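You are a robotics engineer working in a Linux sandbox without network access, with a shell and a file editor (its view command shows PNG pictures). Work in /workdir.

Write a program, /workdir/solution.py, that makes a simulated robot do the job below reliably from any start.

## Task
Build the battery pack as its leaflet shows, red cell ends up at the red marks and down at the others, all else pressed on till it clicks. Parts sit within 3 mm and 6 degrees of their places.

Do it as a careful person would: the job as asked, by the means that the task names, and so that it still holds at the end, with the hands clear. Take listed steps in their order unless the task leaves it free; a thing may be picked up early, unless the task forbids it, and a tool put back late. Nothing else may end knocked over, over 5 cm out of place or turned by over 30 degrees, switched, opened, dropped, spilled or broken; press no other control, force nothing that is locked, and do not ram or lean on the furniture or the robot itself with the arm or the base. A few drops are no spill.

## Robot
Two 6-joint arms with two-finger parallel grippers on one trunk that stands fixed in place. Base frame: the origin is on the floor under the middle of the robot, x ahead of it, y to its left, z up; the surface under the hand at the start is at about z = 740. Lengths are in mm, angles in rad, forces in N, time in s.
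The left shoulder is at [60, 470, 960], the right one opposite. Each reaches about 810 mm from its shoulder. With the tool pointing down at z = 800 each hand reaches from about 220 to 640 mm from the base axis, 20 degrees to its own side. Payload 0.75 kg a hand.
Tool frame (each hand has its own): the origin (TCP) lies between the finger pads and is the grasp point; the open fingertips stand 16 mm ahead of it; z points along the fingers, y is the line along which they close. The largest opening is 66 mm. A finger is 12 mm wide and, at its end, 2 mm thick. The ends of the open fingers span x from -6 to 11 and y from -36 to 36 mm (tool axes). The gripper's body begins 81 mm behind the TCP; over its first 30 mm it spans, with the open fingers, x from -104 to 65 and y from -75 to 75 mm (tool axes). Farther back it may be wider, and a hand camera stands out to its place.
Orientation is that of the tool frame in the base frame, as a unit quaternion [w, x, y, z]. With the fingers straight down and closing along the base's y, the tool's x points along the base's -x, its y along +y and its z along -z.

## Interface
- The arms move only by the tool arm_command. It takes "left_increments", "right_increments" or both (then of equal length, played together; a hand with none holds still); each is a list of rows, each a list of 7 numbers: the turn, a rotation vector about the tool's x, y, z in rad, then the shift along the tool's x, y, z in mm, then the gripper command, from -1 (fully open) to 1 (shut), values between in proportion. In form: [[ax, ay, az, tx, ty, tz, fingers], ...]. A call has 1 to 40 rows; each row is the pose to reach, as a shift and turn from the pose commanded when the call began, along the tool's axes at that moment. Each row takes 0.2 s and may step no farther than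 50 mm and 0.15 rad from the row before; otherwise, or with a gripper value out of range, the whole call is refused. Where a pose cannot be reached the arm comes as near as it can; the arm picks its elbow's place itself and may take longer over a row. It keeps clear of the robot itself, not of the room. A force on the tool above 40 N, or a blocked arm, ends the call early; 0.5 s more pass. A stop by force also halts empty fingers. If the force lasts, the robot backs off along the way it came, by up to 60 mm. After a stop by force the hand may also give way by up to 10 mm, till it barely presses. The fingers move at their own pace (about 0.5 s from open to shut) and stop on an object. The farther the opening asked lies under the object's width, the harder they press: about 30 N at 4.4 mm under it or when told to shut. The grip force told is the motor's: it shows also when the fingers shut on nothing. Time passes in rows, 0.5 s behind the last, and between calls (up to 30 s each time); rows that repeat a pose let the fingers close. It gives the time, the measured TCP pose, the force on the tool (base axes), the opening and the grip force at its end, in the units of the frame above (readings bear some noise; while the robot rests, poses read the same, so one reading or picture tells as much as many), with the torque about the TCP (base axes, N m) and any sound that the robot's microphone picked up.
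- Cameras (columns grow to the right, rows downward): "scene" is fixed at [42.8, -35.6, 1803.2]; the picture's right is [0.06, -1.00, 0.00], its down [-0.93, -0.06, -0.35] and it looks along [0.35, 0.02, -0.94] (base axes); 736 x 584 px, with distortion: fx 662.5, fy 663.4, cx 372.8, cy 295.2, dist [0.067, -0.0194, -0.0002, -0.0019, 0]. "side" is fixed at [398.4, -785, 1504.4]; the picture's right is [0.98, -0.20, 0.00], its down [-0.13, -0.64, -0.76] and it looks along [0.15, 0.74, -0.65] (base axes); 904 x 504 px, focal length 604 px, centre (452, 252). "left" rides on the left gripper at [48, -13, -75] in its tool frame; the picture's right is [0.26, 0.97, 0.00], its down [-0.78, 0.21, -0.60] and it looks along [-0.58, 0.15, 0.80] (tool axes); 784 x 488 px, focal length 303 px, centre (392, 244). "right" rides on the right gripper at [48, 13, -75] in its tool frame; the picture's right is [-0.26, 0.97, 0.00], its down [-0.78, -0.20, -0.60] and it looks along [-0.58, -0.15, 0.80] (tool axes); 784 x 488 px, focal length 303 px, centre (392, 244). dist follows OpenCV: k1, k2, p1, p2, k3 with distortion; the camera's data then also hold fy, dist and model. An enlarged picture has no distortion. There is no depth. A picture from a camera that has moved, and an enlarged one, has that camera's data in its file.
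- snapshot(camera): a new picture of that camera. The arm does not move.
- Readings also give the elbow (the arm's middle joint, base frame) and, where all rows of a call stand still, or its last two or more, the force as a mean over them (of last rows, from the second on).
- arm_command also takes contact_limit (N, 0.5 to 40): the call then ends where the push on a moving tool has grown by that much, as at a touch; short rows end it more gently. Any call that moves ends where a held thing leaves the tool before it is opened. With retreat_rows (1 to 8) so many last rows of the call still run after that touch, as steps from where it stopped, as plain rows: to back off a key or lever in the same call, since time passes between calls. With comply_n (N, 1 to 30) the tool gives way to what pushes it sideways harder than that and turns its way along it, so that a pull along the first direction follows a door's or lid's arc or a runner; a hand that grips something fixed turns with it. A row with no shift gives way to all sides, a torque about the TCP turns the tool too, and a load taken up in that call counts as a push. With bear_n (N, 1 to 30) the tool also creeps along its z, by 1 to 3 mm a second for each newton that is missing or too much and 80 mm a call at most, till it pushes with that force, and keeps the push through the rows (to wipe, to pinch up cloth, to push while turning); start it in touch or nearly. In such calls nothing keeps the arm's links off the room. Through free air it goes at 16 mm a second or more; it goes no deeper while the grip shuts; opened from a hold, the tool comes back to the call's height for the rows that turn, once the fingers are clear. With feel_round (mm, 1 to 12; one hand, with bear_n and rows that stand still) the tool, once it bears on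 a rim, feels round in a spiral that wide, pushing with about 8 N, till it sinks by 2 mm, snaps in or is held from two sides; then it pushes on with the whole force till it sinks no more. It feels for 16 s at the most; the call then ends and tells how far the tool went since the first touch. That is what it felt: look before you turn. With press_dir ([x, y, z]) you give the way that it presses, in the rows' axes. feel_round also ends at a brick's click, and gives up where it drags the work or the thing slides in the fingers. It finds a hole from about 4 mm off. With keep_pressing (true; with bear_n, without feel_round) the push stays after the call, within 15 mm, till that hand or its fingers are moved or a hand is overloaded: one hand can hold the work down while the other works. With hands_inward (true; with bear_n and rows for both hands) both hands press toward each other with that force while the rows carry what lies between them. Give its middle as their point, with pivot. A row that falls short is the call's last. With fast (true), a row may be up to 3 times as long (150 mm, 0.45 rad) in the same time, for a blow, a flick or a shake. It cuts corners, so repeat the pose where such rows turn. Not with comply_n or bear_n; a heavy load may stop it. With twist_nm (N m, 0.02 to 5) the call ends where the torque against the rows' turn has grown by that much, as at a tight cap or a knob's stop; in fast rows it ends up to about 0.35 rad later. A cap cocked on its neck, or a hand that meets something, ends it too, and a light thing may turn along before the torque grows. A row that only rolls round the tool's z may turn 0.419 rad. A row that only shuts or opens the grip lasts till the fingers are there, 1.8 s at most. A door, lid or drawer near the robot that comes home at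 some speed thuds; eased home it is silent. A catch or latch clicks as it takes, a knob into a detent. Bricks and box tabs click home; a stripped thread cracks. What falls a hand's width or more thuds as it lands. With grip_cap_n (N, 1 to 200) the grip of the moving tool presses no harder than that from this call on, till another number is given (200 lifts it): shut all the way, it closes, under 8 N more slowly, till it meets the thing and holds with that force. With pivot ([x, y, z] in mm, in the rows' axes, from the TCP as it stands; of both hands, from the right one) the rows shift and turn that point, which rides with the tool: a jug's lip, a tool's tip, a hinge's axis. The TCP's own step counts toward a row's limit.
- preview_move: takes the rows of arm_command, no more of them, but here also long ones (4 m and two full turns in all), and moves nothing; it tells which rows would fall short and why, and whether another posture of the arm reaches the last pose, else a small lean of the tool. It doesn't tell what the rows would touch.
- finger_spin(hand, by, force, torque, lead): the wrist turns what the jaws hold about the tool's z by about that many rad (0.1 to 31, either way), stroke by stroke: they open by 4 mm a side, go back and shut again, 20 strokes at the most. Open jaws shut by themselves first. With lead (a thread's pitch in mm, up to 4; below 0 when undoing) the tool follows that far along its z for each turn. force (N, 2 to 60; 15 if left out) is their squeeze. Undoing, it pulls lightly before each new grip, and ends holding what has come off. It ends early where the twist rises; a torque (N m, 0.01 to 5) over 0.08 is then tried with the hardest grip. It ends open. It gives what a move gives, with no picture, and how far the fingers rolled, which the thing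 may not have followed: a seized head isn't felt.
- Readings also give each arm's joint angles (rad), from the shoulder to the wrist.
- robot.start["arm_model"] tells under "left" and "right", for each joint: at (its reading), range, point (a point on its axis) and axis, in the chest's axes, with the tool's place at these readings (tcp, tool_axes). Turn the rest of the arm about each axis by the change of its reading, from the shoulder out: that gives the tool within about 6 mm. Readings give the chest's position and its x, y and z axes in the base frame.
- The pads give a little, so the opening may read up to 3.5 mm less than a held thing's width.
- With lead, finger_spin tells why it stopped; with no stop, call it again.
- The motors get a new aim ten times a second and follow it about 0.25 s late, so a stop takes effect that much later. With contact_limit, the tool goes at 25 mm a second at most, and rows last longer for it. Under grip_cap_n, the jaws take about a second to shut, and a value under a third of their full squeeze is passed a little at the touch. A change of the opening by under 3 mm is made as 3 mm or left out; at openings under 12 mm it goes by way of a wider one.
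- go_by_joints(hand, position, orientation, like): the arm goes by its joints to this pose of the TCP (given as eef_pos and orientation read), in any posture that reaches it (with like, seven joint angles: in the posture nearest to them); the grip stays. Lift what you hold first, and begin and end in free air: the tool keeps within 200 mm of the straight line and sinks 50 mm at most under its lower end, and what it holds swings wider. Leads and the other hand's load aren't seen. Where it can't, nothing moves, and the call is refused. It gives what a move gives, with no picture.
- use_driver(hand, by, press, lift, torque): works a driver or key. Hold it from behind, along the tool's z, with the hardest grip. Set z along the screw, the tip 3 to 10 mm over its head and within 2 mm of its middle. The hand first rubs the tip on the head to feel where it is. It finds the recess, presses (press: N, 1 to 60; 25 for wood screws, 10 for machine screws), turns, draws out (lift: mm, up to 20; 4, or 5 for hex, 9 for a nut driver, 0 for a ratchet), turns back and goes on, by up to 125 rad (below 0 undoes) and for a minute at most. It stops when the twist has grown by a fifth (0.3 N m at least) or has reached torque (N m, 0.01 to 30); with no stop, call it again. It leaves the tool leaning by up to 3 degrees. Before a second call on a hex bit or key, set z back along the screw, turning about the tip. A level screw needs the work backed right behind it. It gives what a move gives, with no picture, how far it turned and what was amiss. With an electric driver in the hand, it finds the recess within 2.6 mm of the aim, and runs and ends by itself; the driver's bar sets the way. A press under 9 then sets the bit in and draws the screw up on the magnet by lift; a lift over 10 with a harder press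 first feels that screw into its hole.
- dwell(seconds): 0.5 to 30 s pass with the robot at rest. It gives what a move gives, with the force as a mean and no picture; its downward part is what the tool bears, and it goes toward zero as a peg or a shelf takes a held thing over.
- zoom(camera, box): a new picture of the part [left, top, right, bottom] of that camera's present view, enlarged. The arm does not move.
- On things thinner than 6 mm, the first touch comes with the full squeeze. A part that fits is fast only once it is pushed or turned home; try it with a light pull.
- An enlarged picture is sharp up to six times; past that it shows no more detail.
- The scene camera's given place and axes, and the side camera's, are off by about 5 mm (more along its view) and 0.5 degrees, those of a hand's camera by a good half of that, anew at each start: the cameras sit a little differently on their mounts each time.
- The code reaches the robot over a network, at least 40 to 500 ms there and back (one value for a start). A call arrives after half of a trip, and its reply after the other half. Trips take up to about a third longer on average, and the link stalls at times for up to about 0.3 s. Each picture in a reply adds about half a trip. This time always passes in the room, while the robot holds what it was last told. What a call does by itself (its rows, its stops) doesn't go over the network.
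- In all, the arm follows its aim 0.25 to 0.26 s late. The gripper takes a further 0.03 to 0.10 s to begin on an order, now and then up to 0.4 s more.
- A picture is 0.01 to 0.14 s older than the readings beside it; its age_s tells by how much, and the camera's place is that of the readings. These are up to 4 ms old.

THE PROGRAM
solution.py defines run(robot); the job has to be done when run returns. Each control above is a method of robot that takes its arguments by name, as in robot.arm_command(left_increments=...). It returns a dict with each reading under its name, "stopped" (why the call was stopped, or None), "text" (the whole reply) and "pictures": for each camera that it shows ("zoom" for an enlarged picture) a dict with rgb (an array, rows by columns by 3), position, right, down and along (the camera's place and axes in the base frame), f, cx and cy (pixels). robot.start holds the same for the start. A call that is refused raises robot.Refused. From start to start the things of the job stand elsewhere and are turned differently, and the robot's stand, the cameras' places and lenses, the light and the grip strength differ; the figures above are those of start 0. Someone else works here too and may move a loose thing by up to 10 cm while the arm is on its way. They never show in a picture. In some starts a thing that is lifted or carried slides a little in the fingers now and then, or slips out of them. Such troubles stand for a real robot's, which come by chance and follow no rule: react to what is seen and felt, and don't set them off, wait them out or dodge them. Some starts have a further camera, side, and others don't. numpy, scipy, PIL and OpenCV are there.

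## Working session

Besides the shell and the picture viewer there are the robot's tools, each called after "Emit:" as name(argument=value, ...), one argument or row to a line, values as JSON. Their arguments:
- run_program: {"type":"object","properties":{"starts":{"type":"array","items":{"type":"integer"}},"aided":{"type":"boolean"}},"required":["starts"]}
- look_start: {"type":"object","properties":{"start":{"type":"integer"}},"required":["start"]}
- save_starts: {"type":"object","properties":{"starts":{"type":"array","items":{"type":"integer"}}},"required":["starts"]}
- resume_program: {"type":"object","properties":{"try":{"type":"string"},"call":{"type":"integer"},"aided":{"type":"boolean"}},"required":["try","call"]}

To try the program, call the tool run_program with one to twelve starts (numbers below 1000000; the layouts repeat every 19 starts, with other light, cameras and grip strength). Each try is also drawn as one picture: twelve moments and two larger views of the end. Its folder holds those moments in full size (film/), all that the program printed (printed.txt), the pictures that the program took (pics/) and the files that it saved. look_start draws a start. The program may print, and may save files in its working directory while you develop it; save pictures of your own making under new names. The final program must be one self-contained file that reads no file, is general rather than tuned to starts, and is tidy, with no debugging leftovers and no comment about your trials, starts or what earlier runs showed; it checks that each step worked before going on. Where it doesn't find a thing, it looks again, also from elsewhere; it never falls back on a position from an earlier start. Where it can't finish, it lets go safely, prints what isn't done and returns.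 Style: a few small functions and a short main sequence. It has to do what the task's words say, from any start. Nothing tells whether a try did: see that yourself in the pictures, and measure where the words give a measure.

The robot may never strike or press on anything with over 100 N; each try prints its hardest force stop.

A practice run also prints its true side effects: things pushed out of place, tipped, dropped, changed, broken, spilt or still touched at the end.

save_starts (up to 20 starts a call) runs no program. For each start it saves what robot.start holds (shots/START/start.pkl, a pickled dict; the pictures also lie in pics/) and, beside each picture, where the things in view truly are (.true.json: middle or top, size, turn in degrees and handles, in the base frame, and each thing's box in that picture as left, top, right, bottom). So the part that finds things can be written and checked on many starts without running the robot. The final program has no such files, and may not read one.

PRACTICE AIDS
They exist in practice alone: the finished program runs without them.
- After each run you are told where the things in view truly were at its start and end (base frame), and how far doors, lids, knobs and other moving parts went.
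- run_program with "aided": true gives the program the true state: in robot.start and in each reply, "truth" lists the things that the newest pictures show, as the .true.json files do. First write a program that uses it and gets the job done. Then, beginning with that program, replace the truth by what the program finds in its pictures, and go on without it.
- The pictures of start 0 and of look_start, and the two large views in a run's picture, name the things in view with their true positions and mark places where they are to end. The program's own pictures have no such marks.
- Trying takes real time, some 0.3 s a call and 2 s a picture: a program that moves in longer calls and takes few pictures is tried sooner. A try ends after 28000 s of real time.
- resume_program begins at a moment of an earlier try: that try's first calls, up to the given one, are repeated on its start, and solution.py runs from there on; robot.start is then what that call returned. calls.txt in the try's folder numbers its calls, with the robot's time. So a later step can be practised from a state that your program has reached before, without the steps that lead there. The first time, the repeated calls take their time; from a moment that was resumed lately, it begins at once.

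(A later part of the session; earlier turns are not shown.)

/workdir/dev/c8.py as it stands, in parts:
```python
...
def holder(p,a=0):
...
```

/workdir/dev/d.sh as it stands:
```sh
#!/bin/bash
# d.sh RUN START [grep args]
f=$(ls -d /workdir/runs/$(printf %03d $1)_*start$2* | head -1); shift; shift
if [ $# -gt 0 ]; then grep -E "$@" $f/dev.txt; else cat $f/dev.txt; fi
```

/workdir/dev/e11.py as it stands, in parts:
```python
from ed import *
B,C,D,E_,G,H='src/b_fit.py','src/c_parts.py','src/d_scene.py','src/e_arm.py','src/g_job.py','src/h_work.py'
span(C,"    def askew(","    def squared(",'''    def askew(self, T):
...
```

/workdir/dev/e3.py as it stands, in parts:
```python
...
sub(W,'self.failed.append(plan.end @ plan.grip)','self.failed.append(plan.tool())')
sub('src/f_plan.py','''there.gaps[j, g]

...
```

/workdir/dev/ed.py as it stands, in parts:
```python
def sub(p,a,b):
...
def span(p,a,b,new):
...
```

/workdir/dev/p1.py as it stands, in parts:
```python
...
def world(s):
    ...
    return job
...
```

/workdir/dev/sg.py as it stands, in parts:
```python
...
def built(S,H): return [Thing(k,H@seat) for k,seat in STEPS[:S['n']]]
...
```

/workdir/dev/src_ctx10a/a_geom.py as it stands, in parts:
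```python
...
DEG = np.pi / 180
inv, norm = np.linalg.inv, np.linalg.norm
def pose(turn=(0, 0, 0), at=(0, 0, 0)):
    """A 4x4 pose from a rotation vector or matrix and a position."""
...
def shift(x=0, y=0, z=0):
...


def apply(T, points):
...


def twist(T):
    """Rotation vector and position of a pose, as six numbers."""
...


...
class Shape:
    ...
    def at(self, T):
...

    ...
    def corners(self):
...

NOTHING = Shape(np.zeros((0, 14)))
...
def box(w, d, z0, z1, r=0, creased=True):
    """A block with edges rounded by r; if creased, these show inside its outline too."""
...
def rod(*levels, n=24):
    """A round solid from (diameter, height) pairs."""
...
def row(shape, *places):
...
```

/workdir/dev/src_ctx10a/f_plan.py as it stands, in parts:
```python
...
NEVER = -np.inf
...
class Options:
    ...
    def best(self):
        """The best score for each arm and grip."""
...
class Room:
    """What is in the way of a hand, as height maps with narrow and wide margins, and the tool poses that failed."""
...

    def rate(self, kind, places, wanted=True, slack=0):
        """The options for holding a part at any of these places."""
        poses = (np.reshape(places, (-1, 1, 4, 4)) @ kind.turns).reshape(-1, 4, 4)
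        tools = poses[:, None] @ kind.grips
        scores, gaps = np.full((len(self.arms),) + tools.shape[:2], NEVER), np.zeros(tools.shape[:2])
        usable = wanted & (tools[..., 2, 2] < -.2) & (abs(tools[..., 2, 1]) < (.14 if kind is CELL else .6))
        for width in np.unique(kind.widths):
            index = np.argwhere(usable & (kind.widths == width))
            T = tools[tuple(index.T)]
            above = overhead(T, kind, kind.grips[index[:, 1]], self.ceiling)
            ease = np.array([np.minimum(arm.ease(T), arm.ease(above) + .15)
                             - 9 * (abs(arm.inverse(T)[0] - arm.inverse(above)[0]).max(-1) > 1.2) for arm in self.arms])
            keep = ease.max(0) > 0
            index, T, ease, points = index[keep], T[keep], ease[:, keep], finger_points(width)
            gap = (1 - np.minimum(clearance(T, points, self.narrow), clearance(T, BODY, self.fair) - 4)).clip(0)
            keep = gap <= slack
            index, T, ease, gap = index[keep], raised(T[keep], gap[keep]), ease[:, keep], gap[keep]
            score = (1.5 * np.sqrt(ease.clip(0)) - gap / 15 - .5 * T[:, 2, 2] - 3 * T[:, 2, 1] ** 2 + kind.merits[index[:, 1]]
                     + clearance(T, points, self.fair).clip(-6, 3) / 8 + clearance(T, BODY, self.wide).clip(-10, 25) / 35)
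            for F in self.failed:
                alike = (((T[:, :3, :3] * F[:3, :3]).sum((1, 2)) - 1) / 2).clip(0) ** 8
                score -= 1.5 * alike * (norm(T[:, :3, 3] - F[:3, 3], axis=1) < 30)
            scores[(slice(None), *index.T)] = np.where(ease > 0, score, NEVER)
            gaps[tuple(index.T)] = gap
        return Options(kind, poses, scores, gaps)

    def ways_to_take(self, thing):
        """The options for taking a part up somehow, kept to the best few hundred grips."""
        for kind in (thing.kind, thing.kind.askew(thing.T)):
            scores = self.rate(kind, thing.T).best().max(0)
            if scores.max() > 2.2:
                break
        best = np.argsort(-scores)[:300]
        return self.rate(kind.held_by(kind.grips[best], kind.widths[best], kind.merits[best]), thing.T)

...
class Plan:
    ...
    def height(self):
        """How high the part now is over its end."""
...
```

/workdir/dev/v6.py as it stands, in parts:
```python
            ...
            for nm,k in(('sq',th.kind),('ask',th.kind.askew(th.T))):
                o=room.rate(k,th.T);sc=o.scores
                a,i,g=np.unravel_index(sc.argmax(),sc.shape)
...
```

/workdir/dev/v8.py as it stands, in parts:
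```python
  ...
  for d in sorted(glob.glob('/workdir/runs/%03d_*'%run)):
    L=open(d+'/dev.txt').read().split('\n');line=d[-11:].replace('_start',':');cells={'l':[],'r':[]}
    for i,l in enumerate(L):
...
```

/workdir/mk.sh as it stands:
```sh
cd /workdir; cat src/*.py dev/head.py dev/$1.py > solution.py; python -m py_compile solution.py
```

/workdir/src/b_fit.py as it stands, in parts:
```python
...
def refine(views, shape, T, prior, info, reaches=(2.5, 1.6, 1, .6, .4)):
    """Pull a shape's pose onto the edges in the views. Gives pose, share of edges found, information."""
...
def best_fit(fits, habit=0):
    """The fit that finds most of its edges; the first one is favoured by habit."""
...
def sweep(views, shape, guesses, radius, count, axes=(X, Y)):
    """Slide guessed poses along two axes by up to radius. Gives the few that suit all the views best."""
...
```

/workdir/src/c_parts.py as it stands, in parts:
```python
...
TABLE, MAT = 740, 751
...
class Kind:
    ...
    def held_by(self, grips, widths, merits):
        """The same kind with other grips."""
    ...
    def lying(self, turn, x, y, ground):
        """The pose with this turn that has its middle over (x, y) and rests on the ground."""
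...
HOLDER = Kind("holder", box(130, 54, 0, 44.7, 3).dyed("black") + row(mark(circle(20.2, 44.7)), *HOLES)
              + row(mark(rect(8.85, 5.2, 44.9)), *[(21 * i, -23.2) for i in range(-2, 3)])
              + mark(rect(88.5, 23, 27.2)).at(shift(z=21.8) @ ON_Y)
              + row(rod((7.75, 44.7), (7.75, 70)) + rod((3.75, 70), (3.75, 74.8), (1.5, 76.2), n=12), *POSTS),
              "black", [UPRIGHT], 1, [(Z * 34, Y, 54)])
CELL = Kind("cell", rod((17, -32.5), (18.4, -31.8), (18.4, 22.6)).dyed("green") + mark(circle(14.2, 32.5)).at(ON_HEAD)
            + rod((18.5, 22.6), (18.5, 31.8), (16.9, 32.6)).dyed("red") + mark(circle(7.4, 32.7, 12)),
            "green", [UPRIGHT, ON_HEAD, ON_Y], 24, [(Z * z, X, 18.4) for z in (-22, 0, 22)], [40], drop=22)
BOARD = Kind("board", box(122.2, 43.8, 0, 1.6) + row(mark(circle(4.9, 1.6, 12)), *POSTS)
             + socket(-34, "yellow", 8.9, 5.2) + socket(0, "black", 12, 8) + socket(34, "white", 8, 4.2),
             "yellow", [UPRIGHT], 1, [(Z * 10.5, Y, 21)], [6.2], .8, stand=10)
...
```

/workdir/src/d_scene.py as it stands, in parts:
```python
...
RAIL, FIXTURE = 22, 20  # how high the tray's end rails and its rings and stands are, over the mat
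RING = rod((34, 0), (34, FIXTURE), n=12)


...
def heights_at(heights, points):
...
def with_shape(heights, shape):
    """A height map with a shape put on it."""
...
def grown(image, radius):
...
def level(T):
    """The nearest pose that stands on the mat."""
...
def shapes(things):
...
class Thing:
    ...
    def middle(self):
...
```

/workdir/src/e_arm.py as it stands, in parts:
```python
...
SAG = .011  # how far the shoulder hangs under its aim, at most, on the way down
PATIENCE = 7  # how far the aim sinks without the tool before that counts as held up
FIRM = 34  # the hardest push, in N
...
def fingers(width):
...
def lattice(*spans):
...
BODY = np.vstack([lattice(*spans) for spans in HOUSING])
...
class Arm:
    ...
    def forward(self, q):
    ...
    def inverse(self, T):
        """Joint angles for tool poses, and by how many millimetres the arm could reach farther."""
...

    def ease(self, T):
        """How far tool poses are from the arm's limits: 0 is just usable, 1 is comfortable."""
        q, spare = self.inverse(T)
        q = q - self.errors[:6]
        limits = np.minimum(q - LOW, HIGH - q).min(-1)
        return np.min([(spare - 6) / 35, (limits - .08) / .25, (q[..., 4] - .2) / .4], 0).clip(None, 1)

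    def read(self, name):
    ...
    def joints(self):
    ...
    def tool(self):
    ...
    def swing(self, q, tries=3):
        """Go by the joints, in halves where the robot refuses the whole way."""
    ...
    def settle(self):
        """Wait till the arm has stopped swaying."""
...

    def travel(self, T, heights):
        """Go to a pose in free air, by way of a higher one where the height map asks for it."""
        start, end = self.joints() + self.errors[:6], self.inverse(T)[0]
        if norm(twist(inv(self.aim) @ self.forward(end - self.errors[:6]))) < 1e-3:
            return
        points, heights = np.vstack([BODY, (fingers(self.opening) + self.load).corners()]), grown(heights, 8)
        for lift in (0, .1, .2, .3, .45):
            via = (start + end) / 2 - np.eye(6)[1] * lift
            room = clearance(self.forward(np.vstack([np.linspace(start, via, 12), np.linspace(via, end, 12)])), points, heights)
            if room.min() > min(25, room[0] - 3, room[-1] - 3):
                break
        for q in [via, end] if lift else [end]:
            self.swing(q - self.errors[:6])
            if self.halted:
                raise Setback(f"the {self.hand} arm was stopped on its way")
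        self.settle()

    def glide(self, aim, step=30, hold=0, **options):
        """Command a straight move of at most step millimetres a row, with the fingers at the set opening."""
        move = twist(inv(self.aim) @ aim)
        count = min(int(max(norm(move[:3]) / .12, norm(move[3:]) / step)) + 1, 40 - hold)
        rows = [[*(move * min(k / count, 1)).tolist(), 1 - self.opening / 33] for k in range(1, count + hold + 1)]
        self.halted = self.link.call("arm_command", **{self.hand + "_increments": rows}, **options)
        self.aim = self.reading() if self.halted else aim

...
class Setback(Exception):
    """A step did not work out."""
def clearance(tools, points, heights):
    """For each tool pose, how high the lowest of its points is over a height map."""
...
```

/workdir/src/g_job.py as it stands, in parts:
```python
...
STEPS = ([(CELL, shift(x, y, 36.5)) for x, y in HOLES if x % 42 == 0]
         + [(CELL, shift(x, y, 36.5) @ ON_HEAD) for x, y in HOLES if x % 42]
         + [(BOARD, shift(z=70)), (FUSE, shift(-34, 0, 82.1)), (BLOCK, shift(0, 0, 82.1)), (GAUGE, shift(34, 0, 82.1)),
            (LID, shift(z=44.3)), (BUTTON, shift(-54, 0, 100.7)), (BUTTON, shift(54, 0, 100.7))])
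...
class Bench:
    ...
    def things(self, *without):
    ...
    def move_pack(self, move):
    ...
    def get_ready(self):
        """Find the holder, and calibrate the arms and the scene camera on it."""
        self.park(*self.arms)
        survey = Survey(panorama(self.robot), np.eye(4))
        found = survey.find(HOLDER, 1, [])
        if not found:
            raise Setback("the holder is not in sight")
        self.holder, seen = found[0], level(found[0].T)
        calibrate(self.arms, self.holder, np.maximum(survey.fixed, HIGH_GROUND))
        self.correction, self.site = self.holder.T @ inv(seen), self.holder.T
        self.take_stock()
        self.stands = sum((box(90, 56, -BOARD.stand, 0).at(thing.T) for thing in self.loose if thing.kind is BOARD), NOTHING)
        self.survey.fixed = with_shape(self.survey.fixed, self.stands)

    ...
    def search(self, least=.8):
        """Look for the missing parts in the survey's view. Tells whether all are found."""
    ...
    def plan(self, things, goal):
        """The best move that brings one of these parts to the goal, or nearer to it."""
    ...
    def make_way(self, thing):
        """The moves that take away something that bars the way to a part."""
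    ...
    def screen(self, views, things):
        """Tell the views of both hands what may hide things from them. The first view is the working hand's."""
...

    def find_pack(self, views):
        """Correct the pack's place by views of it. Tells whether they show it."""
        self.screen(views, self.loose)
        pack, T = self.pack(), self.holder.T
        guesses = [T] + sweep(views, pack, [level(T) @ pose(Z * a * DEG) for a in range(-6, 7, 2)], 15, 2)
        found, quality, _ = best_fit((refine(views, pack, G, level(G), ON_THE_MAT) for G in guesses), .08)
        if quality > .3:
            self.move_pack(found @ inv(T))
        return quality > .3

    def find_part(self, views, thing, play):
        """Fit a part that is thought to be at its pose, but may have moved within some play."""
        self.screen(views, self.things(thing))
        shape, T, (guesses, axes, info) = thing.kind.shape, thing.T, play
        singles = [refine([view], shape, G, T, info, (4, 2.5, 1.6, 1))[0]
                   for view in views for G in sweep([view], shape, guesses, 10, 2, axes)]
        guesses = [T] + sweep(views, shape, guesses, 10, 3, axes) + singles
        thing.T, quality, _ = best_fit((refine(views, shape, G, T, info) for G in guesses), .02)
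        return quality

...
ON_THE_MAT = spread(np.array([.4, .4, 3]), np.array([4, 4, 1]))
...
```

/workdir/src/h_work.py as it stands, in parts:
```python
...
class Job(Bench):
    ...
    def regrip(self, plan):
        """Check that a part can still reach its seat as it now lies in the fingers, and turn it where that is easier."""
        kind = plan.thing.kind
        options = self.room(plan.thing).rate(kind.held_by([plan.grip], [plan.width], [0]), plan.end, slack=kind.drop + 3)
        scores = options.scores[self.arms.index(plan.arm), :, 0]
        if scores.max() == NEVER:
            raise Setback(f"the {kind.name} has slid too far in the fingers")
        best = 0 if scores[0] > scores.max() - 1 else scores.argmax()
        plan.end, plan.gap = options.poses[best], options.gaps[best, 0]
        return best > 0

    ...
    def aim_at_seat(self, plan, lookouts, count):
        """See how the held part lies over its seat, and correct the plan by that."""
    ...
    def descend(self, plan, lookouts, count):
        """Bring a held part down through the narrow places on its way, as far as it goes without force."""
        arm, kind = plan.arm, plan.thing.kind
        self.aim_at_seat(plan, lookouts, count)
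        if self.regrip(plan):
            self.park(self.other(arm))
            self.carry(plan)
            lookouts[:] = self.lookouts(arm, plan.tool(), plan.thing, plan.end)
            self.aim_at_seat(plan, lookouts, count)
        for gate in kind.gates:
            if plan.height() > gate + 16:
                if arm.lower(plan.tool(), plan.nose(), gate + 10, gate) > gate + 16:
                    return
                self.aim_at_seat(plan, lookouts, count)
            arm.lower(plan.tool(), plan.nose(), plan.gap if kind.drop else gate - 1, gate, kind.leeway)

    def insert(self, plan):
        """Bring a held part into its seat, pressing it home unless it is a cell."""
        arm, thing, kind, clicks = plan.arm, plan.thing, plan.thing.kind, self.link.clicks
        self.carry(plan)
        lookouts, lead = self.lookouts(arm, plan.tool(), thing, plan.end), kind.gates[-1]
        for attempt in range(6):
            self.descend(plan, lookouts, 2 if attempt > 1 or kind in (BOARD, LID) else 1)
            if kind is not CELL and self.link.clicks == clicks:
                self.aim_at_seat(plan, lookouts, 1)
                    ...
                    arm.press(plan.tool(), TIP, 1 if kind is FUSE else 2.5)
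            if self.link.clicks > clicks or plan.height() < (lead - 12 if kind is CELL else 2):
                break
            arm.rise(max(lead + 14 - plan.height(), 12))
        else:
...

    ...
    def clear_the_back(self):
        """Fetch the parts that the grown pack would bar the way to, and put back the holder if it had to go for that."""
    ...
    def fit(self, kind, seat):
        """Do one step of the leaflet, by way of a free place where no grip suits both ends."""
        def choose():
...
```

```bash
cd /workdir/runs && ls 033_start72 | grep -v -E '^o[0-9]|^sight|^state'; grep -H -E 'SETBACK' 03[123]_*/dev.txt | grep -E ' take | insert |inspect' | sed 's/\/dev.txt//' | awk '{k=$1; sub(/:.*/,"",k); $1="";t=$2;$2=""; c[k $0]++; if(!(k $0 in f)) f[k $0]=t} END{for(i in c) print i, "x" c[i], f[i]}' | sort | cut -c1-140; grep -H locate 03[123]_*/dev.txt | python3 -c "
import sys,re
for l in sys.stdin:
    m=re.search(r'moved \[(.*?)\]',l);v=list(map(float,m.group(1).split()))
    if (v[3]**2+v[4]**2)**.5>9: print(l.replace('/dev.txt','')[:150].strip())"
```

```text
calls.txt
dev.txt
film
film.png
log.pkl
pics
printed.txt
sink.txt
solution.py
031_start51  take SETBACK the button is not in the fingers x1 1261s
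031_start51  take SETBACK the button is not seen clearly x1 1656s
031_start51  take SETBACK the button is not where it was x2 1405s
031_start51  take SETBACK the button is out of reach x5 1579s
031_start57  insert SETBACK the cell does not go in x6 658s
031_start57  insert SETBACK the cell is not in its place x1 543s
031_start57  inspect SETBACK the cell is not in its place x1 543s
031_start57  take SETBACK the cell is not in the fingers x1 870s
031_start65  take SETBACK the cell is not seen clearly x1 220s
031_start65  take SETBACK the cell is not where it was x2 607s
032_start58  insert SETBACK the gauge has slid too far in the fingers x1 1560s
032_start58  insert SETBACK the lid does not go home x1 1934s
032_start58  take SETBACK the fuse is not in the fingers x1 1262s
032_start61  take SETBACK the fuse is not in the fingers x1 282s
032_start61  take SETBACK the fuse is out of reach x8 1212s
032_start66  take SETBACK the cell is not in the fingers x1 139s
032_start76  insert SETBACK the holder is not where it was x1 481s
033_start60  take SETBACK the terminal block is gone x1 946s
033_start67  insert SETBACK the button has slid too far in the fingers x1 1556s
033_start67  insert SETBACK the gauge has slid too far in the fingers x1 1200s
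033_start71  insert SETBACK the lid is not in its place x1 1704s
033_start71  inspect SETBACK the lid is not in its place x1 1704s
033_start72  take SETBACK the fuse is gone x1 851s
033_start72  take SETBACK the fuse is out of reach x7 877s
033_start80  take SETBACK the cell is not in the fingers x4 412s
033_start82  insert SETBACK the button has slid too far in the fingers x8 1578s
033_start82  take SETBACK the holder is not in the fingers x1 149s
033_start99  insert SETBACK the cell does not go in x7 1041s
033_start99  insert SETBACK the cell is not seen over its place x1 688s
033_start99  take SETBACK the cell is gone x1 943s
033_start99  take SETBACK the cell is not in the fingers x1 233s
033_start99  take SETBACK the fuse is not in the fingers x1 276s
031_start51:1109 1555s   locate button q0.72 [484.5  32.9 759.2] moved [ 36.4 156.1 -10.5  14.8  -5.3  -0.3] [1116]
031_start51:1112 1566s   locate button q0.64 [484.9  19.4 759.5] moved [ 10.3  15.3   8.1   0.4 -13.5   0.3] [1119]
031_start51:1115 1570s   locate button q0.72 [483.8   7.3 759. ] moved [-31.1  -5.6 -22.5  -1.1 -12.1  -0.5] [1122]
031_start51:1181 1656s   locate button q0.80 [485.4  23.5 758. ] moved [-0.   0.1  0.1  0.3 10.4  0. ] [1188]
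031_start65:450 604s   locate cell q0.47 [559.9 328.1 780.6] moved [ 0.6  0.6 -5.7 -7.2 -7.3 -3. ] [451]
031_start65:656 898s   locate cell q0.52 [559.8 328.7 783.3] moved [-2.1  1.6 -2.8 -7.4 -6.6 -0.3] [657]
```

```bash
cd /workdir/dev && rm -rf src_ctx11a && cp -r ../src src_ctx11a && cat > e12.py <<'E'
from ed import *
sub('src/e_arm.py','''    def ease(self, T):
        """How far tool poses are from the arm's limits: 0 is just usable, 1 is comfortable."""''','''    def ease(self, T, margin=.08):
        """How far tool poses are from the arm's limits: 0 is just usable, 1 is comfortable. Margin is the room left for pressing."""''')
sub('src/e_arm.py','(limits - .08) / .25','(limits - margin) / .25')
span('src/e_arm.py','    def travel(self, T, heights):','    def glide(self','''    def travel(self, T, heights):
        """Go to a pose in free air, by way of a higher one where the height map asks for it."""
        start, end = self.joints() + self.errors[:6], self.inverse(T)[0]
        offset = self.errors[:6] + DROOP
        if norm(twist(inv(self.aim) @ self.forward(end - offset))) < 1e-3:
            return
        points, heights = np.vstack([BODY, (fingers(self.opening) + self.load).corners()]), grown(heights, 8)

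        def margin(via):
            path = self.forward(np.vstack([np.linspace(start, via, 12), np.linspace(via, end, 12)]))
            room, ends = clearance(path, points, heights), norm(path[:, :3, 3] - path[[0, -1], None, :3, 3], axis=2)
            return min((room - (room[[0, -1], None] - 3 + ends / 7).min(0).clip(None, 35)).min(), 0)

        vias = [(start + end) / 2 - np.eye(6)[1] * lift for lift in (0, .1, .2, .3, .45)]
        via = max(vias, key=margin)
        for q in [end] if via is vias[0] else [via, end]:
            self.swing(q - offset)
            if self.halted:
                raise Setback(f"the {self.hand} arm was stopped on its way")
        self.settle()

''')
sub('src/e_arm.py','''PATIENCE = 7''','''DROOP = np.array([0, .015, 0, 0, 0, 0])  # how far the joints end under their aims after a swing, at least
PATIENCE = 7''')
sub('src/f_plan.py','''    def rate(self, kind, places, wanted=True, slack=0):''','''    def rate(self, kind, places, wanted=True, slack=0, margin=.08):''')
sub('src/f_plan.py','np.minimum(arm.ease(T), arm.ease(above) + .15)','np.minimum(arm.ease(T, margin), arm.ease(above, margin) + .15)')
sub('src/f_plan.py','scores = self.rate(kind, thing.T).best().max(0)','scores = self.rate(kind, thing.T, margin=.025).best().max(0)')
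sub('src/f_plan.py','kind.widths[best], kind.merits[best]), thing.T)','kind.widths[best], kind.merits[best]), thing.T, margin=.025)')
sub('src/g_job.py','''        self.stands = sum((box(90, 56, -BOARD.stand, 0).at(thing.T) for thing in self.loose if thing.kind is BOARD), NOTHING)''',
'''        self.stands = sum((STANDS.at(thing.T) for thing in self.loose if thing.kind is BOARD), NOTHING)''')
sub('src/d_scene.py','''RING = rod((34, 0), (34, FIXTURE), n=12)''','''RING = rod((34, 0), (34, FIXTURE), n=12)
STANDS = row(box(10, 56, -BOARD.stand, 0), (36,), (-36,))''')
span('src/g_job.py','    def find_pack(self, views):','    def find_part(self','''    def find_pack(self, views):
        """Correct the pack's place by views of it. Tells whether they show it there, and not a hole or two farther on."""
        self.screen(views, self.loose)
        pack, T = self.pack(), self.holder.T
        guesses = [T] + sweep(views, pack, [level(T) @ pose(Z * a * DEG) for a in range(-6, 7, 2)], 15, 2)
        found, quality, _ = best_fit((refine(views, pack, G, level(G), ON_THE_MAT) for G in guesses), .08)
        rivals = [refine(views, pack, G, G, ON_THE_MAT)[1] for G in (level(found) @ shift(x) for x in (-42, -21, 21, 42))]
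        if quality < max(.3, max(rivals) - .08):
            return False
        self.move_pack(found @ inv(T))
        return True

''')
sub('src/h_work.py','''        options = self.room(plan.thing).rate(kind.held_by([plan.grip], [plan.width], [0]), plan.end, slack=kind.drop + 3)
        scores = options.scores[self.arms.index(plan.arm), :, 0]
        if scores.max() == NEVER:
''','''        slack = kind.drop + (5 if kind.small else 3)
        options = self.room(plan.thing).rate(kind.held_by([plan.grip], [plan.width], [0]), plan.end, slack=slack, margin=.05)
        scores = options.scores[self.arms.index(plan.arm), :, 0]
        if scores.max() == NEVER:
            self.failed.append(plan.tool())
''')
sub('src/h_work.py','''        arm, kind = plan.arm, plan.thing.kind
        self.aim_at_seat(plan, lookouts, count)
        if self.regrip(plan):
''','''        arm, kind, before = plan.arm, plan.thing.kind, plan.end[:3, 3]
        self.aim_at_seat(plan, lookouts, count)
        if self.regrip(plan) or norm(plan.end[:3, 3] - before) > 7:
''')
sub('src/h_work.py','''plan.height() < (lead - 12 if kind is CELL else 2):''','''plan.height() < (lead - 12 if kind is CELL else max(2, plan.gap)):''')
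E
python e12.py; OMP_NUM_THREADS=1 python - <<'E'
import re
s=open('v6.py').read().replace("o=room.rate(k,th.T);","o=room.rate(k,th.T,margin=.025);");open('v6.py','w').write(s)
E
OMP_NUM_THREADS=1 python v6.py 19 23 25 33 30; for a in "33 67" "32 58"; do bash d.sh $a | grep -B3 'insert SETBACK.*slid' | cut -c1-190; done
```

```text
0 cell [648. 113. 749.]: | bare sq 1.2 w18 lean39 head4 camdn tiltY-0 | bare ask 2.0 w18 lean28 head-27 camup tiltY15 | all ask 0.7 w22 lean34 head-19 camdn tiltY-4
0 fuse [607.  -8. 756.]: | bare sq 2.0 w21 lean45 head26 camdn tiltY-0 | bare ask 2.0 w21 lean45 head26 camdn tiltY-0
0 gauge [625. 200. 748.]: | bare ask 1.1 w32 lean28 head-73 camdn tiltY-14 | all ask -0.8 w32 lean24 head-85 camup tiltY16
4 fuse [613.  25. 756.]: | bare ask 0.6 w21 lean46 head-16 camdn tiltY0
6 cell [673. 142. 749.]: | bare sq 2.2 w18 lean31 head-2 camdn tiltY-0 | all sq 1.7 w18 lean38 head-2 camdn tiltY-0 | all ask 1.7 w18 lean38 head-2 camdn tiltY-0
6 cell [657. 220. 749.]: | bare sq 3.1 w18 lean23 head-3 camup tiltY-0 | all sq 1.8 w18 lean30 head-4 camdn tiltY0 | all ask 2.3 w18 lean27 head-36 camdn tiltY-15
6 fuse [617.  40. 756.]: | bare sq 1.6 w19 lean38 head-8 camup tiltY-0 | bare ask 1.6 w19 lean38 head-8 camup tiltY-0
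14 termi [598. 262. 765.]: | bare sq 3.6 w30 lean8 head-3 camside tiltY1 | all sq 0.4 w26 lean52 head-99 camup tiltY-0 | all ask 2.4 w32 lean13 head-56 camside tiltY-10
14 fuse [610.  17. 756.]: | bare sq 1.5 w19 lean45 head-31 camdn tiltY0 | bare ask 1.5 w19 lean45 head-31 camdn tiltY0
1033 1185s    lower 7 [-0.7  0.1 -0.3] [-0.4  0.1  0.1] [2.4, 1.1, 3.0]
1037 1192s TAKEN gauge right final 6.3 w 24.0 23.0 lean14 head-90 camup tiltY0 [ 555. -285.  759.] -> lean76 head90 camdn tiltY-0 [518. -64. 833.] tip [ 5.4 -0.   8.6]
1043 1200s   sight q0.60 part [-4.6  0.6 -1.3 -1.1  0.9  1.8] pack [0.1 0.1 0.2 0.4 0.5 0.3] [1047, 1046]
1043 1200s insert SETBACK the gauge has slid too far in the fingers
--
1329 1540s    lower 6 [ 0.3 -0.1 -0. ] [ 0.9  1.9 -0.3] [-2.7, -3.9, 3.0]
1333 1548s TAKEN button right final 5.4 w 22.0 20.9 lean38 head-60 camdn tiltY-0 [ 399. -125.  758.] -> lean52 head89 camup tiltY-0 [520. -82. 852.] tip [ 1.2 -0.   3.3]
1340 1556s   sight q0.68 part [ 0.9 -0.1 -0.8 -0.8 -0.5  1.8] pack [-0.3 -0.1 -0.   0.4 -0.8 -0.8] [1345, 1344]
1340 1556s insert SETBACK the button has slid too far in the fingers
1017 1545s    lower 7 [-0.9  0.3  0.3] [-0.5 -1.6  0.7] [2.3, 3.0, 1.1]
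1020 1551s TAKEN gauge right final 4.8 w 24.0 23.0 lean14 head138 camup tiltY0 [382.   2. 759.] -> lean75 head87 camdn tiltY0 [501. -63. 833.] tip [ 5.9 -0.   7.9]
1026 1560s   sight q0.67 part [-1.7 -0.3 -2.2  0.5 -0.5 -0.3] pack [-0.   0.1 -0.   0.5  1.1  0.3] [1034, 1033]
1026 1560s insert SETBACK the gauge has slid too far in the fingers
```

```bash
cd /workdir/dev && for s in 60 72 99; do bash d.sh 33 $s | grep -E 'locate|gone' | grep -B1 -A3 'take SETBACK.*gone' | grep locate | cut -c1-150; echo; done; cat p7.py
```

```text
821 931s   locate terminal block q0.81 [434.4 -29.9 766.7] moved [-0.2  0.4 -0.1 -0.1 -0.1  1.2] [822]
853 974s   locate terminal block q0.81 [380.5 -48.5 765.2] moved [-26.8  18.3   4.   -2.   -1.9  -0.3] [854]
856 986s   locate terminal block q0.92 [380.6 -48.9 765.6] moved [ 0.  -0.7  0.6  0.2 -0.4  0.3] [857]

679 846s   locate fuse q0.90 [ 409.4 -232.2  757.6] moved [ 0.2  0.4 -0.  -0.4 -0.2  1.6] [683]
710 877s   locate fuse q0.77 [ 464.5 -209.6  755.9] moved [ 1.2 -1.5 -0.4 -0.3  0.  -0.2] [714]
732 902s   locate fuse q0.77 [ 464.7 -209.5  756. ] moved [ 1.4 -1.5 -0.3 -0.1  0.1 -0.1] [736]

833 939s   locate cell q0.82 [364.4  51.  760.9] moved [ 0.6  0.6 -1.1 -0.2 -1.4  0.6] [838]
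860 964s   locate cell q0.81 [359.6 139.6 760.3] moved [-0.1  0.4 -0.5 -0.1 -0.1  0.3] [865]
973 1084s   locate cell q0.80 [ 374.3 -110.5  761.4] moved [-0.4  0.2  0.   0.7 -0.3  1.7] [979]

from p1 import *
import io,contextlib
class Sim(Job):
    line=''
    def take(s,choose):
        p=choose()
        if p.score==NEVER: raise Setback('never '+p.thing.kind.name)
        return p
    def lay_down(s,p): s.line+=' %s%s%.1f(%d,%d)'%(p.thing.kind.name[:2],p.arm.hand[0].upper(),p.score,*p.end[:2,3]);p.thing.T=p.end
    def insert(s,p):
        p.arm.link.reply=dict(p.arm.link.reply,**{p.arm.hand+'_width':p.width});L=s.lookouts(p.arm,p.tool(),p.thing,p.end);h=[np.degrees(np.arctan2(T[1,2],T[0,2])) for T in L]
        if p.score<2.5: s.line+=' %s%s%.1f'%(p.thing.kind.name[:2],p.arm.hand[0].upper(),p.score)+('[%d,%d]'%tuple(h) if abs(h[0]-h[1])<30 else '')
        p.thing.T=p.end;s.loose.remove(p.thing);s.built.append(p.thing)
for s in map(int,sys.argv[1:]):
    job=world(s);job.__class__=Sim;job.site=job.holder.T;job.failed=[];t0=time.time()
    try:
        job.clear_the_back();job.line+=' |'
        for kind,seat in STEPS: job.fit(kind,seat)
    except Setback as e: job.line+=' FAIL %s'%e
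    print('%d:'%(s%19),job.line,'(%.0fs)'%(time.time()-t0),flush=True)
```

```bash
cd /workdir/dev && bash d.sh 33 71 | awk '/BUILT 14/{f=1} /BUILT 15/{print;exit} f' | cut -c1-170; bash d.sh 32 58 | awk '/BUILT 14/{f=1} /BUILT 15/{print;exit} f' | cut -c1-170 | grep -v locate
```

```text
1074 1529s BUILT 14 gauge
1080 1541s   locate lid q0.62 [ 330.2 -160.6  781.5] moved [ 0.  -1.6  0.3 -1.2  1.8  2.8] [1083]
1085 1549s    lower 4 [-0.3  0.2 -0.2] [  0.3   0.1 -27.7] [0.2, 0.4, 3.3]
1093 1557s    lower 7 [-0.1  0.1  0. ] [ 0.1  0.3 -0.5] [-0.1, 0.9, 3.3]
1097 1565s TAKEN lid right final 6.6 w 54 53.0 lean31 head-108 camup tiltY1 [ 331. -162.  749.] -> lean30 head91 camup tiltY-0 [521. -30. 795.] tip [-3.7 -0.  39.7]
1107 1579s   sight q0.67 part [ 0.3 -0.6  0.2  1.8 -0.2 -0.6] pack [-0.1 -0.3 -0.6  0.4  0.3 -2. ] [1110, 1106, 1109]
1110 1588s    lower 3 [ 0.3 -0.8 -0.3] [  0.3  -0.6 -40.5] [1.3, 0.7, 1.8]
1115 1593s   sight q0.66 part [-0.  -0.4  0.1 -0.   0.3 -0.1] pack [-0.1 -0.1 -0.  -0.1  0.1  0.4] [1118, 1114, 1117]
1120 1604s    lower 5 [ 0.7 -0.7  0. ] [  0.4   0.8 -28. ] [4.3, 1.6, 1.5]
1122 1606s    lower 2 [ 0.3 -0.5 -0.7] [  0.9  -0.2 -14.5] [-3.2, -2.6, 0.9]
1127 1611s   plugs [2.6 0.8] lid [-2.  -0.8  0.7] [ 1.  -2.3 12. ]
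1127 1611s   sight q0.66 part [ 0.1  0.5 -0.  -0.3 -0.6 -0.1] pack [ 0.5 -0.9 -0.   1.1  0.4  1.4] [1130, 1126, 1129]
1129 1619s    lower 2 [ 0.7 -1.5 -0.6] [ 0.6  0.4 -5. ] [-1.5, -0.3, 2.2]
1143 1634s    lower 14 [ 0.6 -1.2 -0.6] [-0.2 -0.4 -1.9] [-2.0, -1.9, 11.5]
1145 1634s   plugs [2.8 0.8] lid [-1.2 -2.3  1.3] [ 1.7 -1.6  1.5]
1145 1634s   sight q0.68 part [-1.8  0.1  0.1  0.1 -0.1  0.1] pack [-0.1  0.1 -0.5  1.8  1.   0.4] [1148, 1147]
1151 1646s   plugs [1.4 0.4] lid [ 0.2 -2.1  0.6] [1.  0.1 1.9]
1151 1646s   sight q0.63 part [-1.8  0.6  1.  -0.6  0.2  2.2] pack [ 0.3  0.8  0.4 -1.   0.3  0.3] [1154, 1153]
1151 1646s   inspect [ 0.2 -2.1  0.6] [1.  0.1 1.9]
1165 1670s    lower 8 [ 0.1  0.1 -0.3] [ 0.1 -0.5 -0.9] [0.1, 0.1, 2.7]
1178 1685s    press 13 F 32.5 miss [ 1.3 -0.2  0.2] [-0.7 -0.3 -8.1]
1181 1689s   PUSHED left lean41 head-77 camdn tiltY-1
1185 1692s   plugs [ 1.1 -1.3] lid [-0.9 -2.1  0.5] [-1.  -1.2  2.7]
1185 1692s   sight q0.61 part [-2.1  0.3  0.1 -0.8 -1.4  1.2] pack [-0.  -0.6 -0.3  0.3 -3.6 -1.5] [1188, 1187]
1192 1704s   plugs [2.1 1.1] lid [-0.6 -2.1 -0.4] [ 3.9 -7.8  5.3]
1192 1704s   sight q0.32 part [-3.   1.1 -0.8 -7.7 -1.3  6.1] pack [-0.9  0.5 -0.3 -0.6  0.9  0.8] [1195, 1191, 1194]
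1192 1704s inspect SETBACK the lid is not in its place
1192 1704s confirm SETBACK the lid is not in its place
1192 1704s insert SETBACK the lid is not in its place
1192 1704s fit SETBACK the lid is not in its place
1206 1718s STOCK holder [  0.   -0.  -90.1] [523.7 -30.5 751. ] li[523 -30 825] bu[ 405 -157  758] bu[ 363 -325  758]
1209 1730s   locate lid q0.70 [525.  -27.7 827.7] moved [-0.6 -3.4  0.8  1.8  2.2  2.5] [1212]
1212 1734s    lower 2 [-0.1  0.2  0.2] [ -0.    0.9 -26.7] [1.7, 1.0, 3.0]
1219 1741s    lower 6 [-0.2  0.2  0.4] [2.1 1.2 1.4] [-9.9, -5.9, 1.5]
1223 1748s TAKEN lid right final 6.9 w 54 53.7 lean37 head89 camup tiltY0 [523. -30. 795.] -> lean38 head90 camup tiltY0 [524. -31. 795.] tip [-1.9 -0.  40.9]
1232 1759s   sight q0.67 part [-0.3  2.1  0.3  0.3  0.2  0.5] pack [ 0.2 -0.3  0.6 -0.7  2.6 -1.1] [1235, 1231, 1234]
1235 1768s    lower 3 [ 0.6 -0.8 -0.4] [  1.   -0.1 -40.6] [-0.6, -1.3, 1.7]
1240 1773s   sight q0.67 part [-0.1 -0.5  0.   0.6  0.  -0.3] pack [-0.   0.1 -0.3  0.1 -0.4 -0. ] [1243, 1239, 1242]
1244 1783s    lower 4 [ 0.9 -0.2 -0.8] [  0.1  -0.1 -29. ] [1.1, 0.4, 2.5]
1246 1785s    lower 2 [ 0.4 -0.3 -0.3] [  1.4  -0.3 -11.8] [1.3, 1.6, 1.5]
1251 1790s   plugs [3.  0.5] lid [-2.2 -0.7  0.2] [ 0.9 -3.3  8.1]
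1251 1790s   sight q0.68 part [-0.   0.3  0.1 -0.3  0.4 -0.1] pack [ 0.2 -1.4 -0.1  1.6  0.8  1.5] [1254, 1250, 1253]
1256 1801s    lower 5 [ 0.6 -1.8  0.4] [ 0.5  0.5 -4.7] [-4.1, -3.5, 2.2]
1259 1805s    lower 3 [ 0.4 -1.6  0.5] [-0.8 -0.6 -0.5] [-2.2, -1.4, 2.1]
1261 1805s   plugs [ 2.2 -0.1] lid [-1.2  0.1 -0.2] [ 0.2 -1.2  1.6]
1261 1805s   sight q0.66 part [-0.1 -0.2 -0.1  0.4 -0.4 -0. ] pack [-0.6  0.1 -0.4  2.6  0.3 -1.1] [1264, 1263]
1268 1817s    heard  snap
1269 1818s    press 8 F 22.7 miss [-1.  -1.3  0.6] [-0.2 -0.2  0.3]
1275 1825s   plugs [1.2 0.4] lid [ 0.3 -0.5 -1.5] [ 0.8  0.8 -0.8]
1275 1825s   sight q0.64 part [ 0.1  1.  -0.4  0.1  0.3  0.4] pack [ 0.6  1.3  1.1 -1.3  1.2  1.2] [1278, 1277]
1275 1825s   inspect [ 0.3 -0.5 -1.5] [ 0.8  0.8 -0.8]
1275 1825s BUILT 15 lid
1118 1693s BUILT 14 gauge
1128 1714s    lower 4 [ 0.2 -0.2  0.1] [ -0.4   0.4 -27.8] [0.4, -0.2, 3.6]
1135 1721s    lower 6 [0.6 0.5 0.1] [ 0.1 -0.  -0.6] [-1.7, 0.3, 3.0]
1138 1727s TAKEN lid right final 7.0 w 54 53.4 lean30 head89 camup tiltY0 [ 557. -220.  751.] -> lean30 head87 camup tiltY0 [503. -29. 795.] tip [-2.5  0.  42.1]
1150 1744s   sight q0.77 part [ 0.   1.5  0.   0.3 -0.6 -0.5] pack [-0.1 -0.4 -0.1  0.7  0.6 -2.1] [1159, 1155, 1158]
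1153 1754s    lower 3 [ 0.7 -0.8  0. ] [  1.7   0.7 -35.5] [-9.2, -8.0, -0.6]
1158 1759s   sight q0.78 part [-0.1  0.5  0.1 -0.2  0.2 -0.1] pack [ 0.3 -0.5  0.1  0.1  0.6  1.8] [1167, 1163, 1166]
1160 1768s    lower 2 [ 1.3 -1.7  0.2] [  1.1   0.3 -28.3] [3.4, 2.5, 0.5]
1162 1770s    lower 2 [ 0.7 -0.7 -0.3] [ -0.5  -0.1 -16. ] [-0.1, 1.1, 3.1]
1163 1770s refused go_by_joints it found no way there; nothing moved
1168 1777s   plugs [ 1.4 -1.1] lid [-0.9 -0.4  0.4] [-1.4 -1.  12.8]
1168 1777s   sight q0.65 part [ 0.  -0.2 -0.   0.  -0.  -0.4] pack [-0.4 -0.3 -0.2  1.2 -1.7  0.5] [1178, 1172, 1177]
1173 1790s    lower 5 [ 0.9 -0.5 -0.8] [-0.1  0.2 -4.1] [1.8, 0.6, 1.7]
1183 1801s    lower 10 [ 0.7 -0.5 -0.5] [-0.3 -0.9 -0.9] [1.2, 0.4, 9.3]
1185 1801s   plugs [ 2.7 -0.9] lid [-0.7 -1.9 -0.1] [ 0.2 -0.7  1.8]
1185 1801s   sight q0.67 part [-1.1  0.2 -0.4  0.5 -0.4  0.3] pack [ 0.2 -0.   0.3  1.4  0.1 -0.6] [1195, 1194]
1197 1821s    press 12 F 33.0 miss [ 2.  -0.8  1.3] [-0.2 -1.6 -0.9]
1203 1827s   plugs [ 2.2 -0.8] lid [-1.4 -1.3 -1.1] [-0.3 -1.4  2.3]
1203 1827s   sight q0.69 part [-1.4  1.6 -1.2 -0.7  1.2  2.2] pack [-0.1  0.1 -0.1 -0.1  0.  -0.1] [1213, 1212]
1210 1840s   plugs [ 2.2 -0.2] lid [-1.2 -1.5 -1.2] [ 0.1 -1.4  2.4]
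1210 1840s   sight q0.74 part [-1.4  1.4 -1.2 -0.6  1.   1.4] pack [ 0.1  0.1 -0.   0.1  0.3 -0.9] [1220, 1216, 1219]
1210 1840s   inspect [-1.2 -1.5 -1.2] [ 0.1 -1.4  2.4]
1221 1862s    lower 6 [ 0.4 -0.7  0.2] [ 1.1  0.6 -1.3] [-3.1, -3.1, 2.3]
1235 1879s    press 14 F 34.7 miss [-0.2  0.3  0.3] [-0.3 -0.2 -8.2]
1238 1884s   PUSHED right lean30 head60 camup tiltY0
1242 1887s   plugs [-0.3  2. ] lid [-0.5 -1.3 -2.3] [ 0.2 -0.4  1.2]
1242 1887s   sight q0.65 part [-1.3  1.6 -1.3 -0.6  1.2  2.5] pack [ 0.   1.   0.9 -1.1  0.7  1.3] [1252, 1251]
1242 1887s   inspect [-0.5 -1.3 -2.3] [ 0.2 -0.4  1.2]
1255 1910s    lower 7 [ 0.2  0.  -0.1] [-0.3  0.7  0.1] [-0.2, 0.4, 3.6]
1268 1925s    press 13 F 34.6 miss [-0.7 -0.5 -0.3] [ 0.7  0.6 -7.6]
1271 1930s   PUSHED right lean30 head61 camup tiltY-1
1275 1934s   plugs [0.1 2.3] lid [-0.3 -1.4 -1.6] [ 0.3 -0.5  1.3]
1275 1934s   sight q0.65 part [-1.3  0.3 -2.  -0.7  0.4  1.2] pack [-0.  -0.  -0.5 -0.3 -0.1 -0. ] [1285, 1284]
1275 1934s   inspect [-0.3 -1.4 -1.6] [ 0.3 -0.5  1.3]
1275 1934s confirm SETBACK the lid does not go home
1275 1934s insert SETBACK the lid does not go home
1275 1934s fit SETBACK the lid does not go home
1289 1947s STOCK holder [  0.    0.  -92.3] [504.6 -28.6 751. ] li[504 -28 827] bu[405 -93 758] bu[349 -65 758]
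1295 1966s    lower 2 [ 0.1 -0.2  0. ] [  0.1  -0.2 -26.1] [-6.0, -4.4, 1.6]
1302 1974s    lower 6 [-0.2 -0.1  0.2] [0.4 0.2 0.8] [2.5, 2.6, 2.6]
1305 1980s TAKEN lid right relay -2.0 w 54 53.1 lean29 head87 camup tiltY-0 [504. -29. 796.] -> lean30 head0 camup tiltY-0 [374.  -4. 751.] tip [-2.3  0.  40.7]
1305 1980s refused go_by_joints it found no way there; nothing moved
1307 1984s refused go_by_joints it found no way there; nothing moved
1323 2007s    lower 12 [ 0.2  0.9 -1.1] [-1.9 -1.4  0.9] [-2.5, -4.1, 7.6]
1327 2016s LAID lid [376.1  -2.7 781.1]
1336 2029s    lower 4 [-0.1 -0.3 -0. ] [  0.6  -0.6 -29. ] [0.3, 0.2, 2.4]
1345 2039s    lower 8 [-1.1  0.5 -1. ] [-0.2 -0.5 -0.1] [-1.0, -0.1, 3.3]
1348 2045s TAKEN lid right final 7.0 w 54 53.1 lean31 head0 camup tiltY-0 [376.  -3. 751.] -> lean31 head88 camup tiltY-0 [505. -29. 795.] tip [-2.7  0.  41.5]
1348 2045s refused go_by_joints it found no way there; nothing moved
1350 2049s refused go_by_joints it found no way there; nothing moved
1361 2065s   sight q0.77 part [-0.3 -0.2 -0.8  0.7 -2.   0.3] pack [-0.1 -0.5 -0.3 -0.1 -0.1 -1.4] [1375, 1371, 1374]
1364 2075s    lower 3 [ 0.2 -0.9  0.2] [  0.2   0.5 -36.6] [2.6, 1.1, 0.8]
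1369 2081s   sight q0.78 part [-0.   0.2  0.   0.   0.3 -0.2] pack [-0.1 -0.6 -0.1  0.2 -0.1  1.5] [1383, 1379, 1382]
1375 2093s    lower 6 [ 0.7 -1.7  0.3] [ -0.9   1.  -27.3] [-6.5, -4.7, 1.4]
1377 2096s    lower 2 [ 0.6 -1.1 -0.5] [  0.7   0.8 -14.5] [0.8, 0.0, 1.6]
1382 2101s   plugs [1.8 0. ] lid [-1.2 -0.9  0.5] [ 0.9 -2.8 11.9]
1382 2101s   sight q0.67 part [ 0.1 -0.2 -0.1 -0.1  0.1  0.1] pack [ 0.1 -0.1 -0.2  1.7 -0.1  0.6] [1396, 1392, 1395]
1389 2116s    lower 7 [ 0.6 -0.4 -0.1] [ 0.4  0.1 -4.8] [-9.3, -6.3, -0.5]
1392 2119s    lower 3 [ 0.9 -0.7 -0.2] [ 1.2  0.6 -0.6] [-6.2, -4.4, 1.9]
1394 2119s   plugs [ 0.5 -0.1] lid [ 1.3 -1.3 -0.4] [0.8 1.  0.7]
1394 2119s   sight q0.68 part [-0.1 -0.4  0.1  0.5 -0.1  0. ] pack [ 0.4  1.6  0.8 -1.7  0.2 -0. ] [1408, 1407]
1399 2130s    heard  snap
1400 2131s    press 6 F 15.0 miss [0.6 1.2 1. ] [-0.8  0.1  2. ]
1406 2138s   plugs [ 0.8 -0.1] lid [ 0.  -0.6 -0.9] [ 0.4  1.1 -0.8]
1406 2138s   sight q0.69 part [-0.7 -0.6 -0.8  0.5  0.  -1. ] pack [-0.  -0.6  0.1 -0.2  0.1 -0.1] [1420, 1419]
1406 2138s   inspect [ 0.  -0.6 -0.9] [ 0.4  1.1 -0.8]
1406 2138s BUILT 15 lid
```

```bash
cd /workdir/dev && cat > mc.py <<'E'
from p1 import *
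rng=np.random.default_rng(int(sys.argv[1]))
class Sim(Job):
    def take(s,choose):
        p=choose()
        if p.score==NEVER: raise Setback('never '+p.thing.kind.name)
        th=p.thing;k=th.kind;T0=th.T
        if k is not HOLDER and (k is not CELL or rng.random()<.4):
            H=s.heights(th)
            for _ in range(50):
                a=rng.random()*6.283;r=50+50*rng.random();xy=th.middle()[:2]+r*np.array([np.cos(a),np.sin(a)])
                turn=pose(Z*rng.random()*6.283)@k.stable[rng.integers(len(k.stable))] if k.small else pose(Z*rng.normal()*.3)@pose(T0[:3,:3])
                T=k.lying(turn,*xy,MAT)
                pts=lattice(*zip(k.corners.min(0),k.corners.max(0)));h=heights_at(grown(H,3),apply(T,pts))
                if (h==MAT).all() and (heights_at(s.survey.ground,apply(T,pts))==MAT).all(): break
            else: return p
            th.T=T
            sc=s.room(th).ways_to_take(th).scores.max();mw=None
            if sc==NEVER:
                mw=[round(q.score,1) for q in s.make_way(th)],'bare%.1f'%Room(s.arms,s.survey.fixed).ways_to_take(th).scores.max(),'ground%.1f'%Room(s.arms,with_shape(s.survey.ground,shapes(s.things(th)))).ways_to_take(th).scores.max()
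            print(s.s%19,len(s.built),k.name[:5],th.middle().round(),'%.1f'%sc,mw or '',flush=True)
            th.T=T0
        return p
    def lay_down(s,p): p.thing.T=p.end
    def insert(s,p): p.thing.T=p.end;s.loose.remove(p.thing);s.built.append(p.thing)
for s in map(int,sys.argv[2:]):
    job=world(s);job.__class__=Sim;job.site=job.holder.T;job.failed=[];job.s=s
    try:
        job.clear_the_back()
        for kind,seat in STEPS: job.fit(kind,seat)
    except Setback as e: print(s%19,'FAIL',e,flush=True)
E
OMP_NUM_THREADS=1 nice nohup timeout 4000 python mc.py 1 $(seq 19 37) > /tmp/mc1.txt 2>&1 &
cd /workdir && bash mk.sh x0 && sleep 45 && cat /tmp/mc1.txt
```

```text
0 0 fuse [510. -16. 756.] 2.6 
0 0 cell [387. 233. 784.] 3.6 
0 2 cell [597. 175. 784.] 3.6 
0 3 cell [449. 124. 784.] 3.6 
0 5 cell [589.  41. 761.] -0.1 
0 5 cell [363. 143. 760.] 3.6 
0 8 cell [507. 118. 784.] 3.6 
0 9 cell [603.   6. 784.] 3.1 
0 10 board [ 530. -218.  757.] 3.6 
0 11 fuse [474. 106. 756.] 3.2 
0 12 termi [337. -35. 764.] 3.6 
0 13 gauge [598. 130. 763.] 2.9 
0 13 gauge [400.  -7. 763.] 3.6 
0 14 lid [ 530. -277.  783.] 3.6 
0 15 butto [410.  81. 758.] 3.4 
0 16 butto [ 341. -153.  762.] 3.6 
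1 0 butto [522.  29. 758.] 2.1 
1 1 cell [599. 205. 784.] 3.6 
1 3 cell [517.  59. 784.] 3.6 
1 5 cell [456. 122. 784.] 3.6 
1 6 cell [442. 290. 784.] 3.6 
1 8 cell [579. 108. 784.] 2.6 
1 10 board [ 466. -166.  758.] 3.6 
1 11 fuse [339.  34. 756.] 3.3 
1 12 termi [ 329. -169.  766.] 3.6 
1 13 gauge [335.  -6. 759.] 3.6 
1 13 gauge [353. 124. 759.] 3.6 
1 14 lid [ 557. -302.  782.] 3.6 
1 15 butto [ 420. -205.  758.] 3.5 
1 16 butto [449. -36. 758.] 3.3 
```

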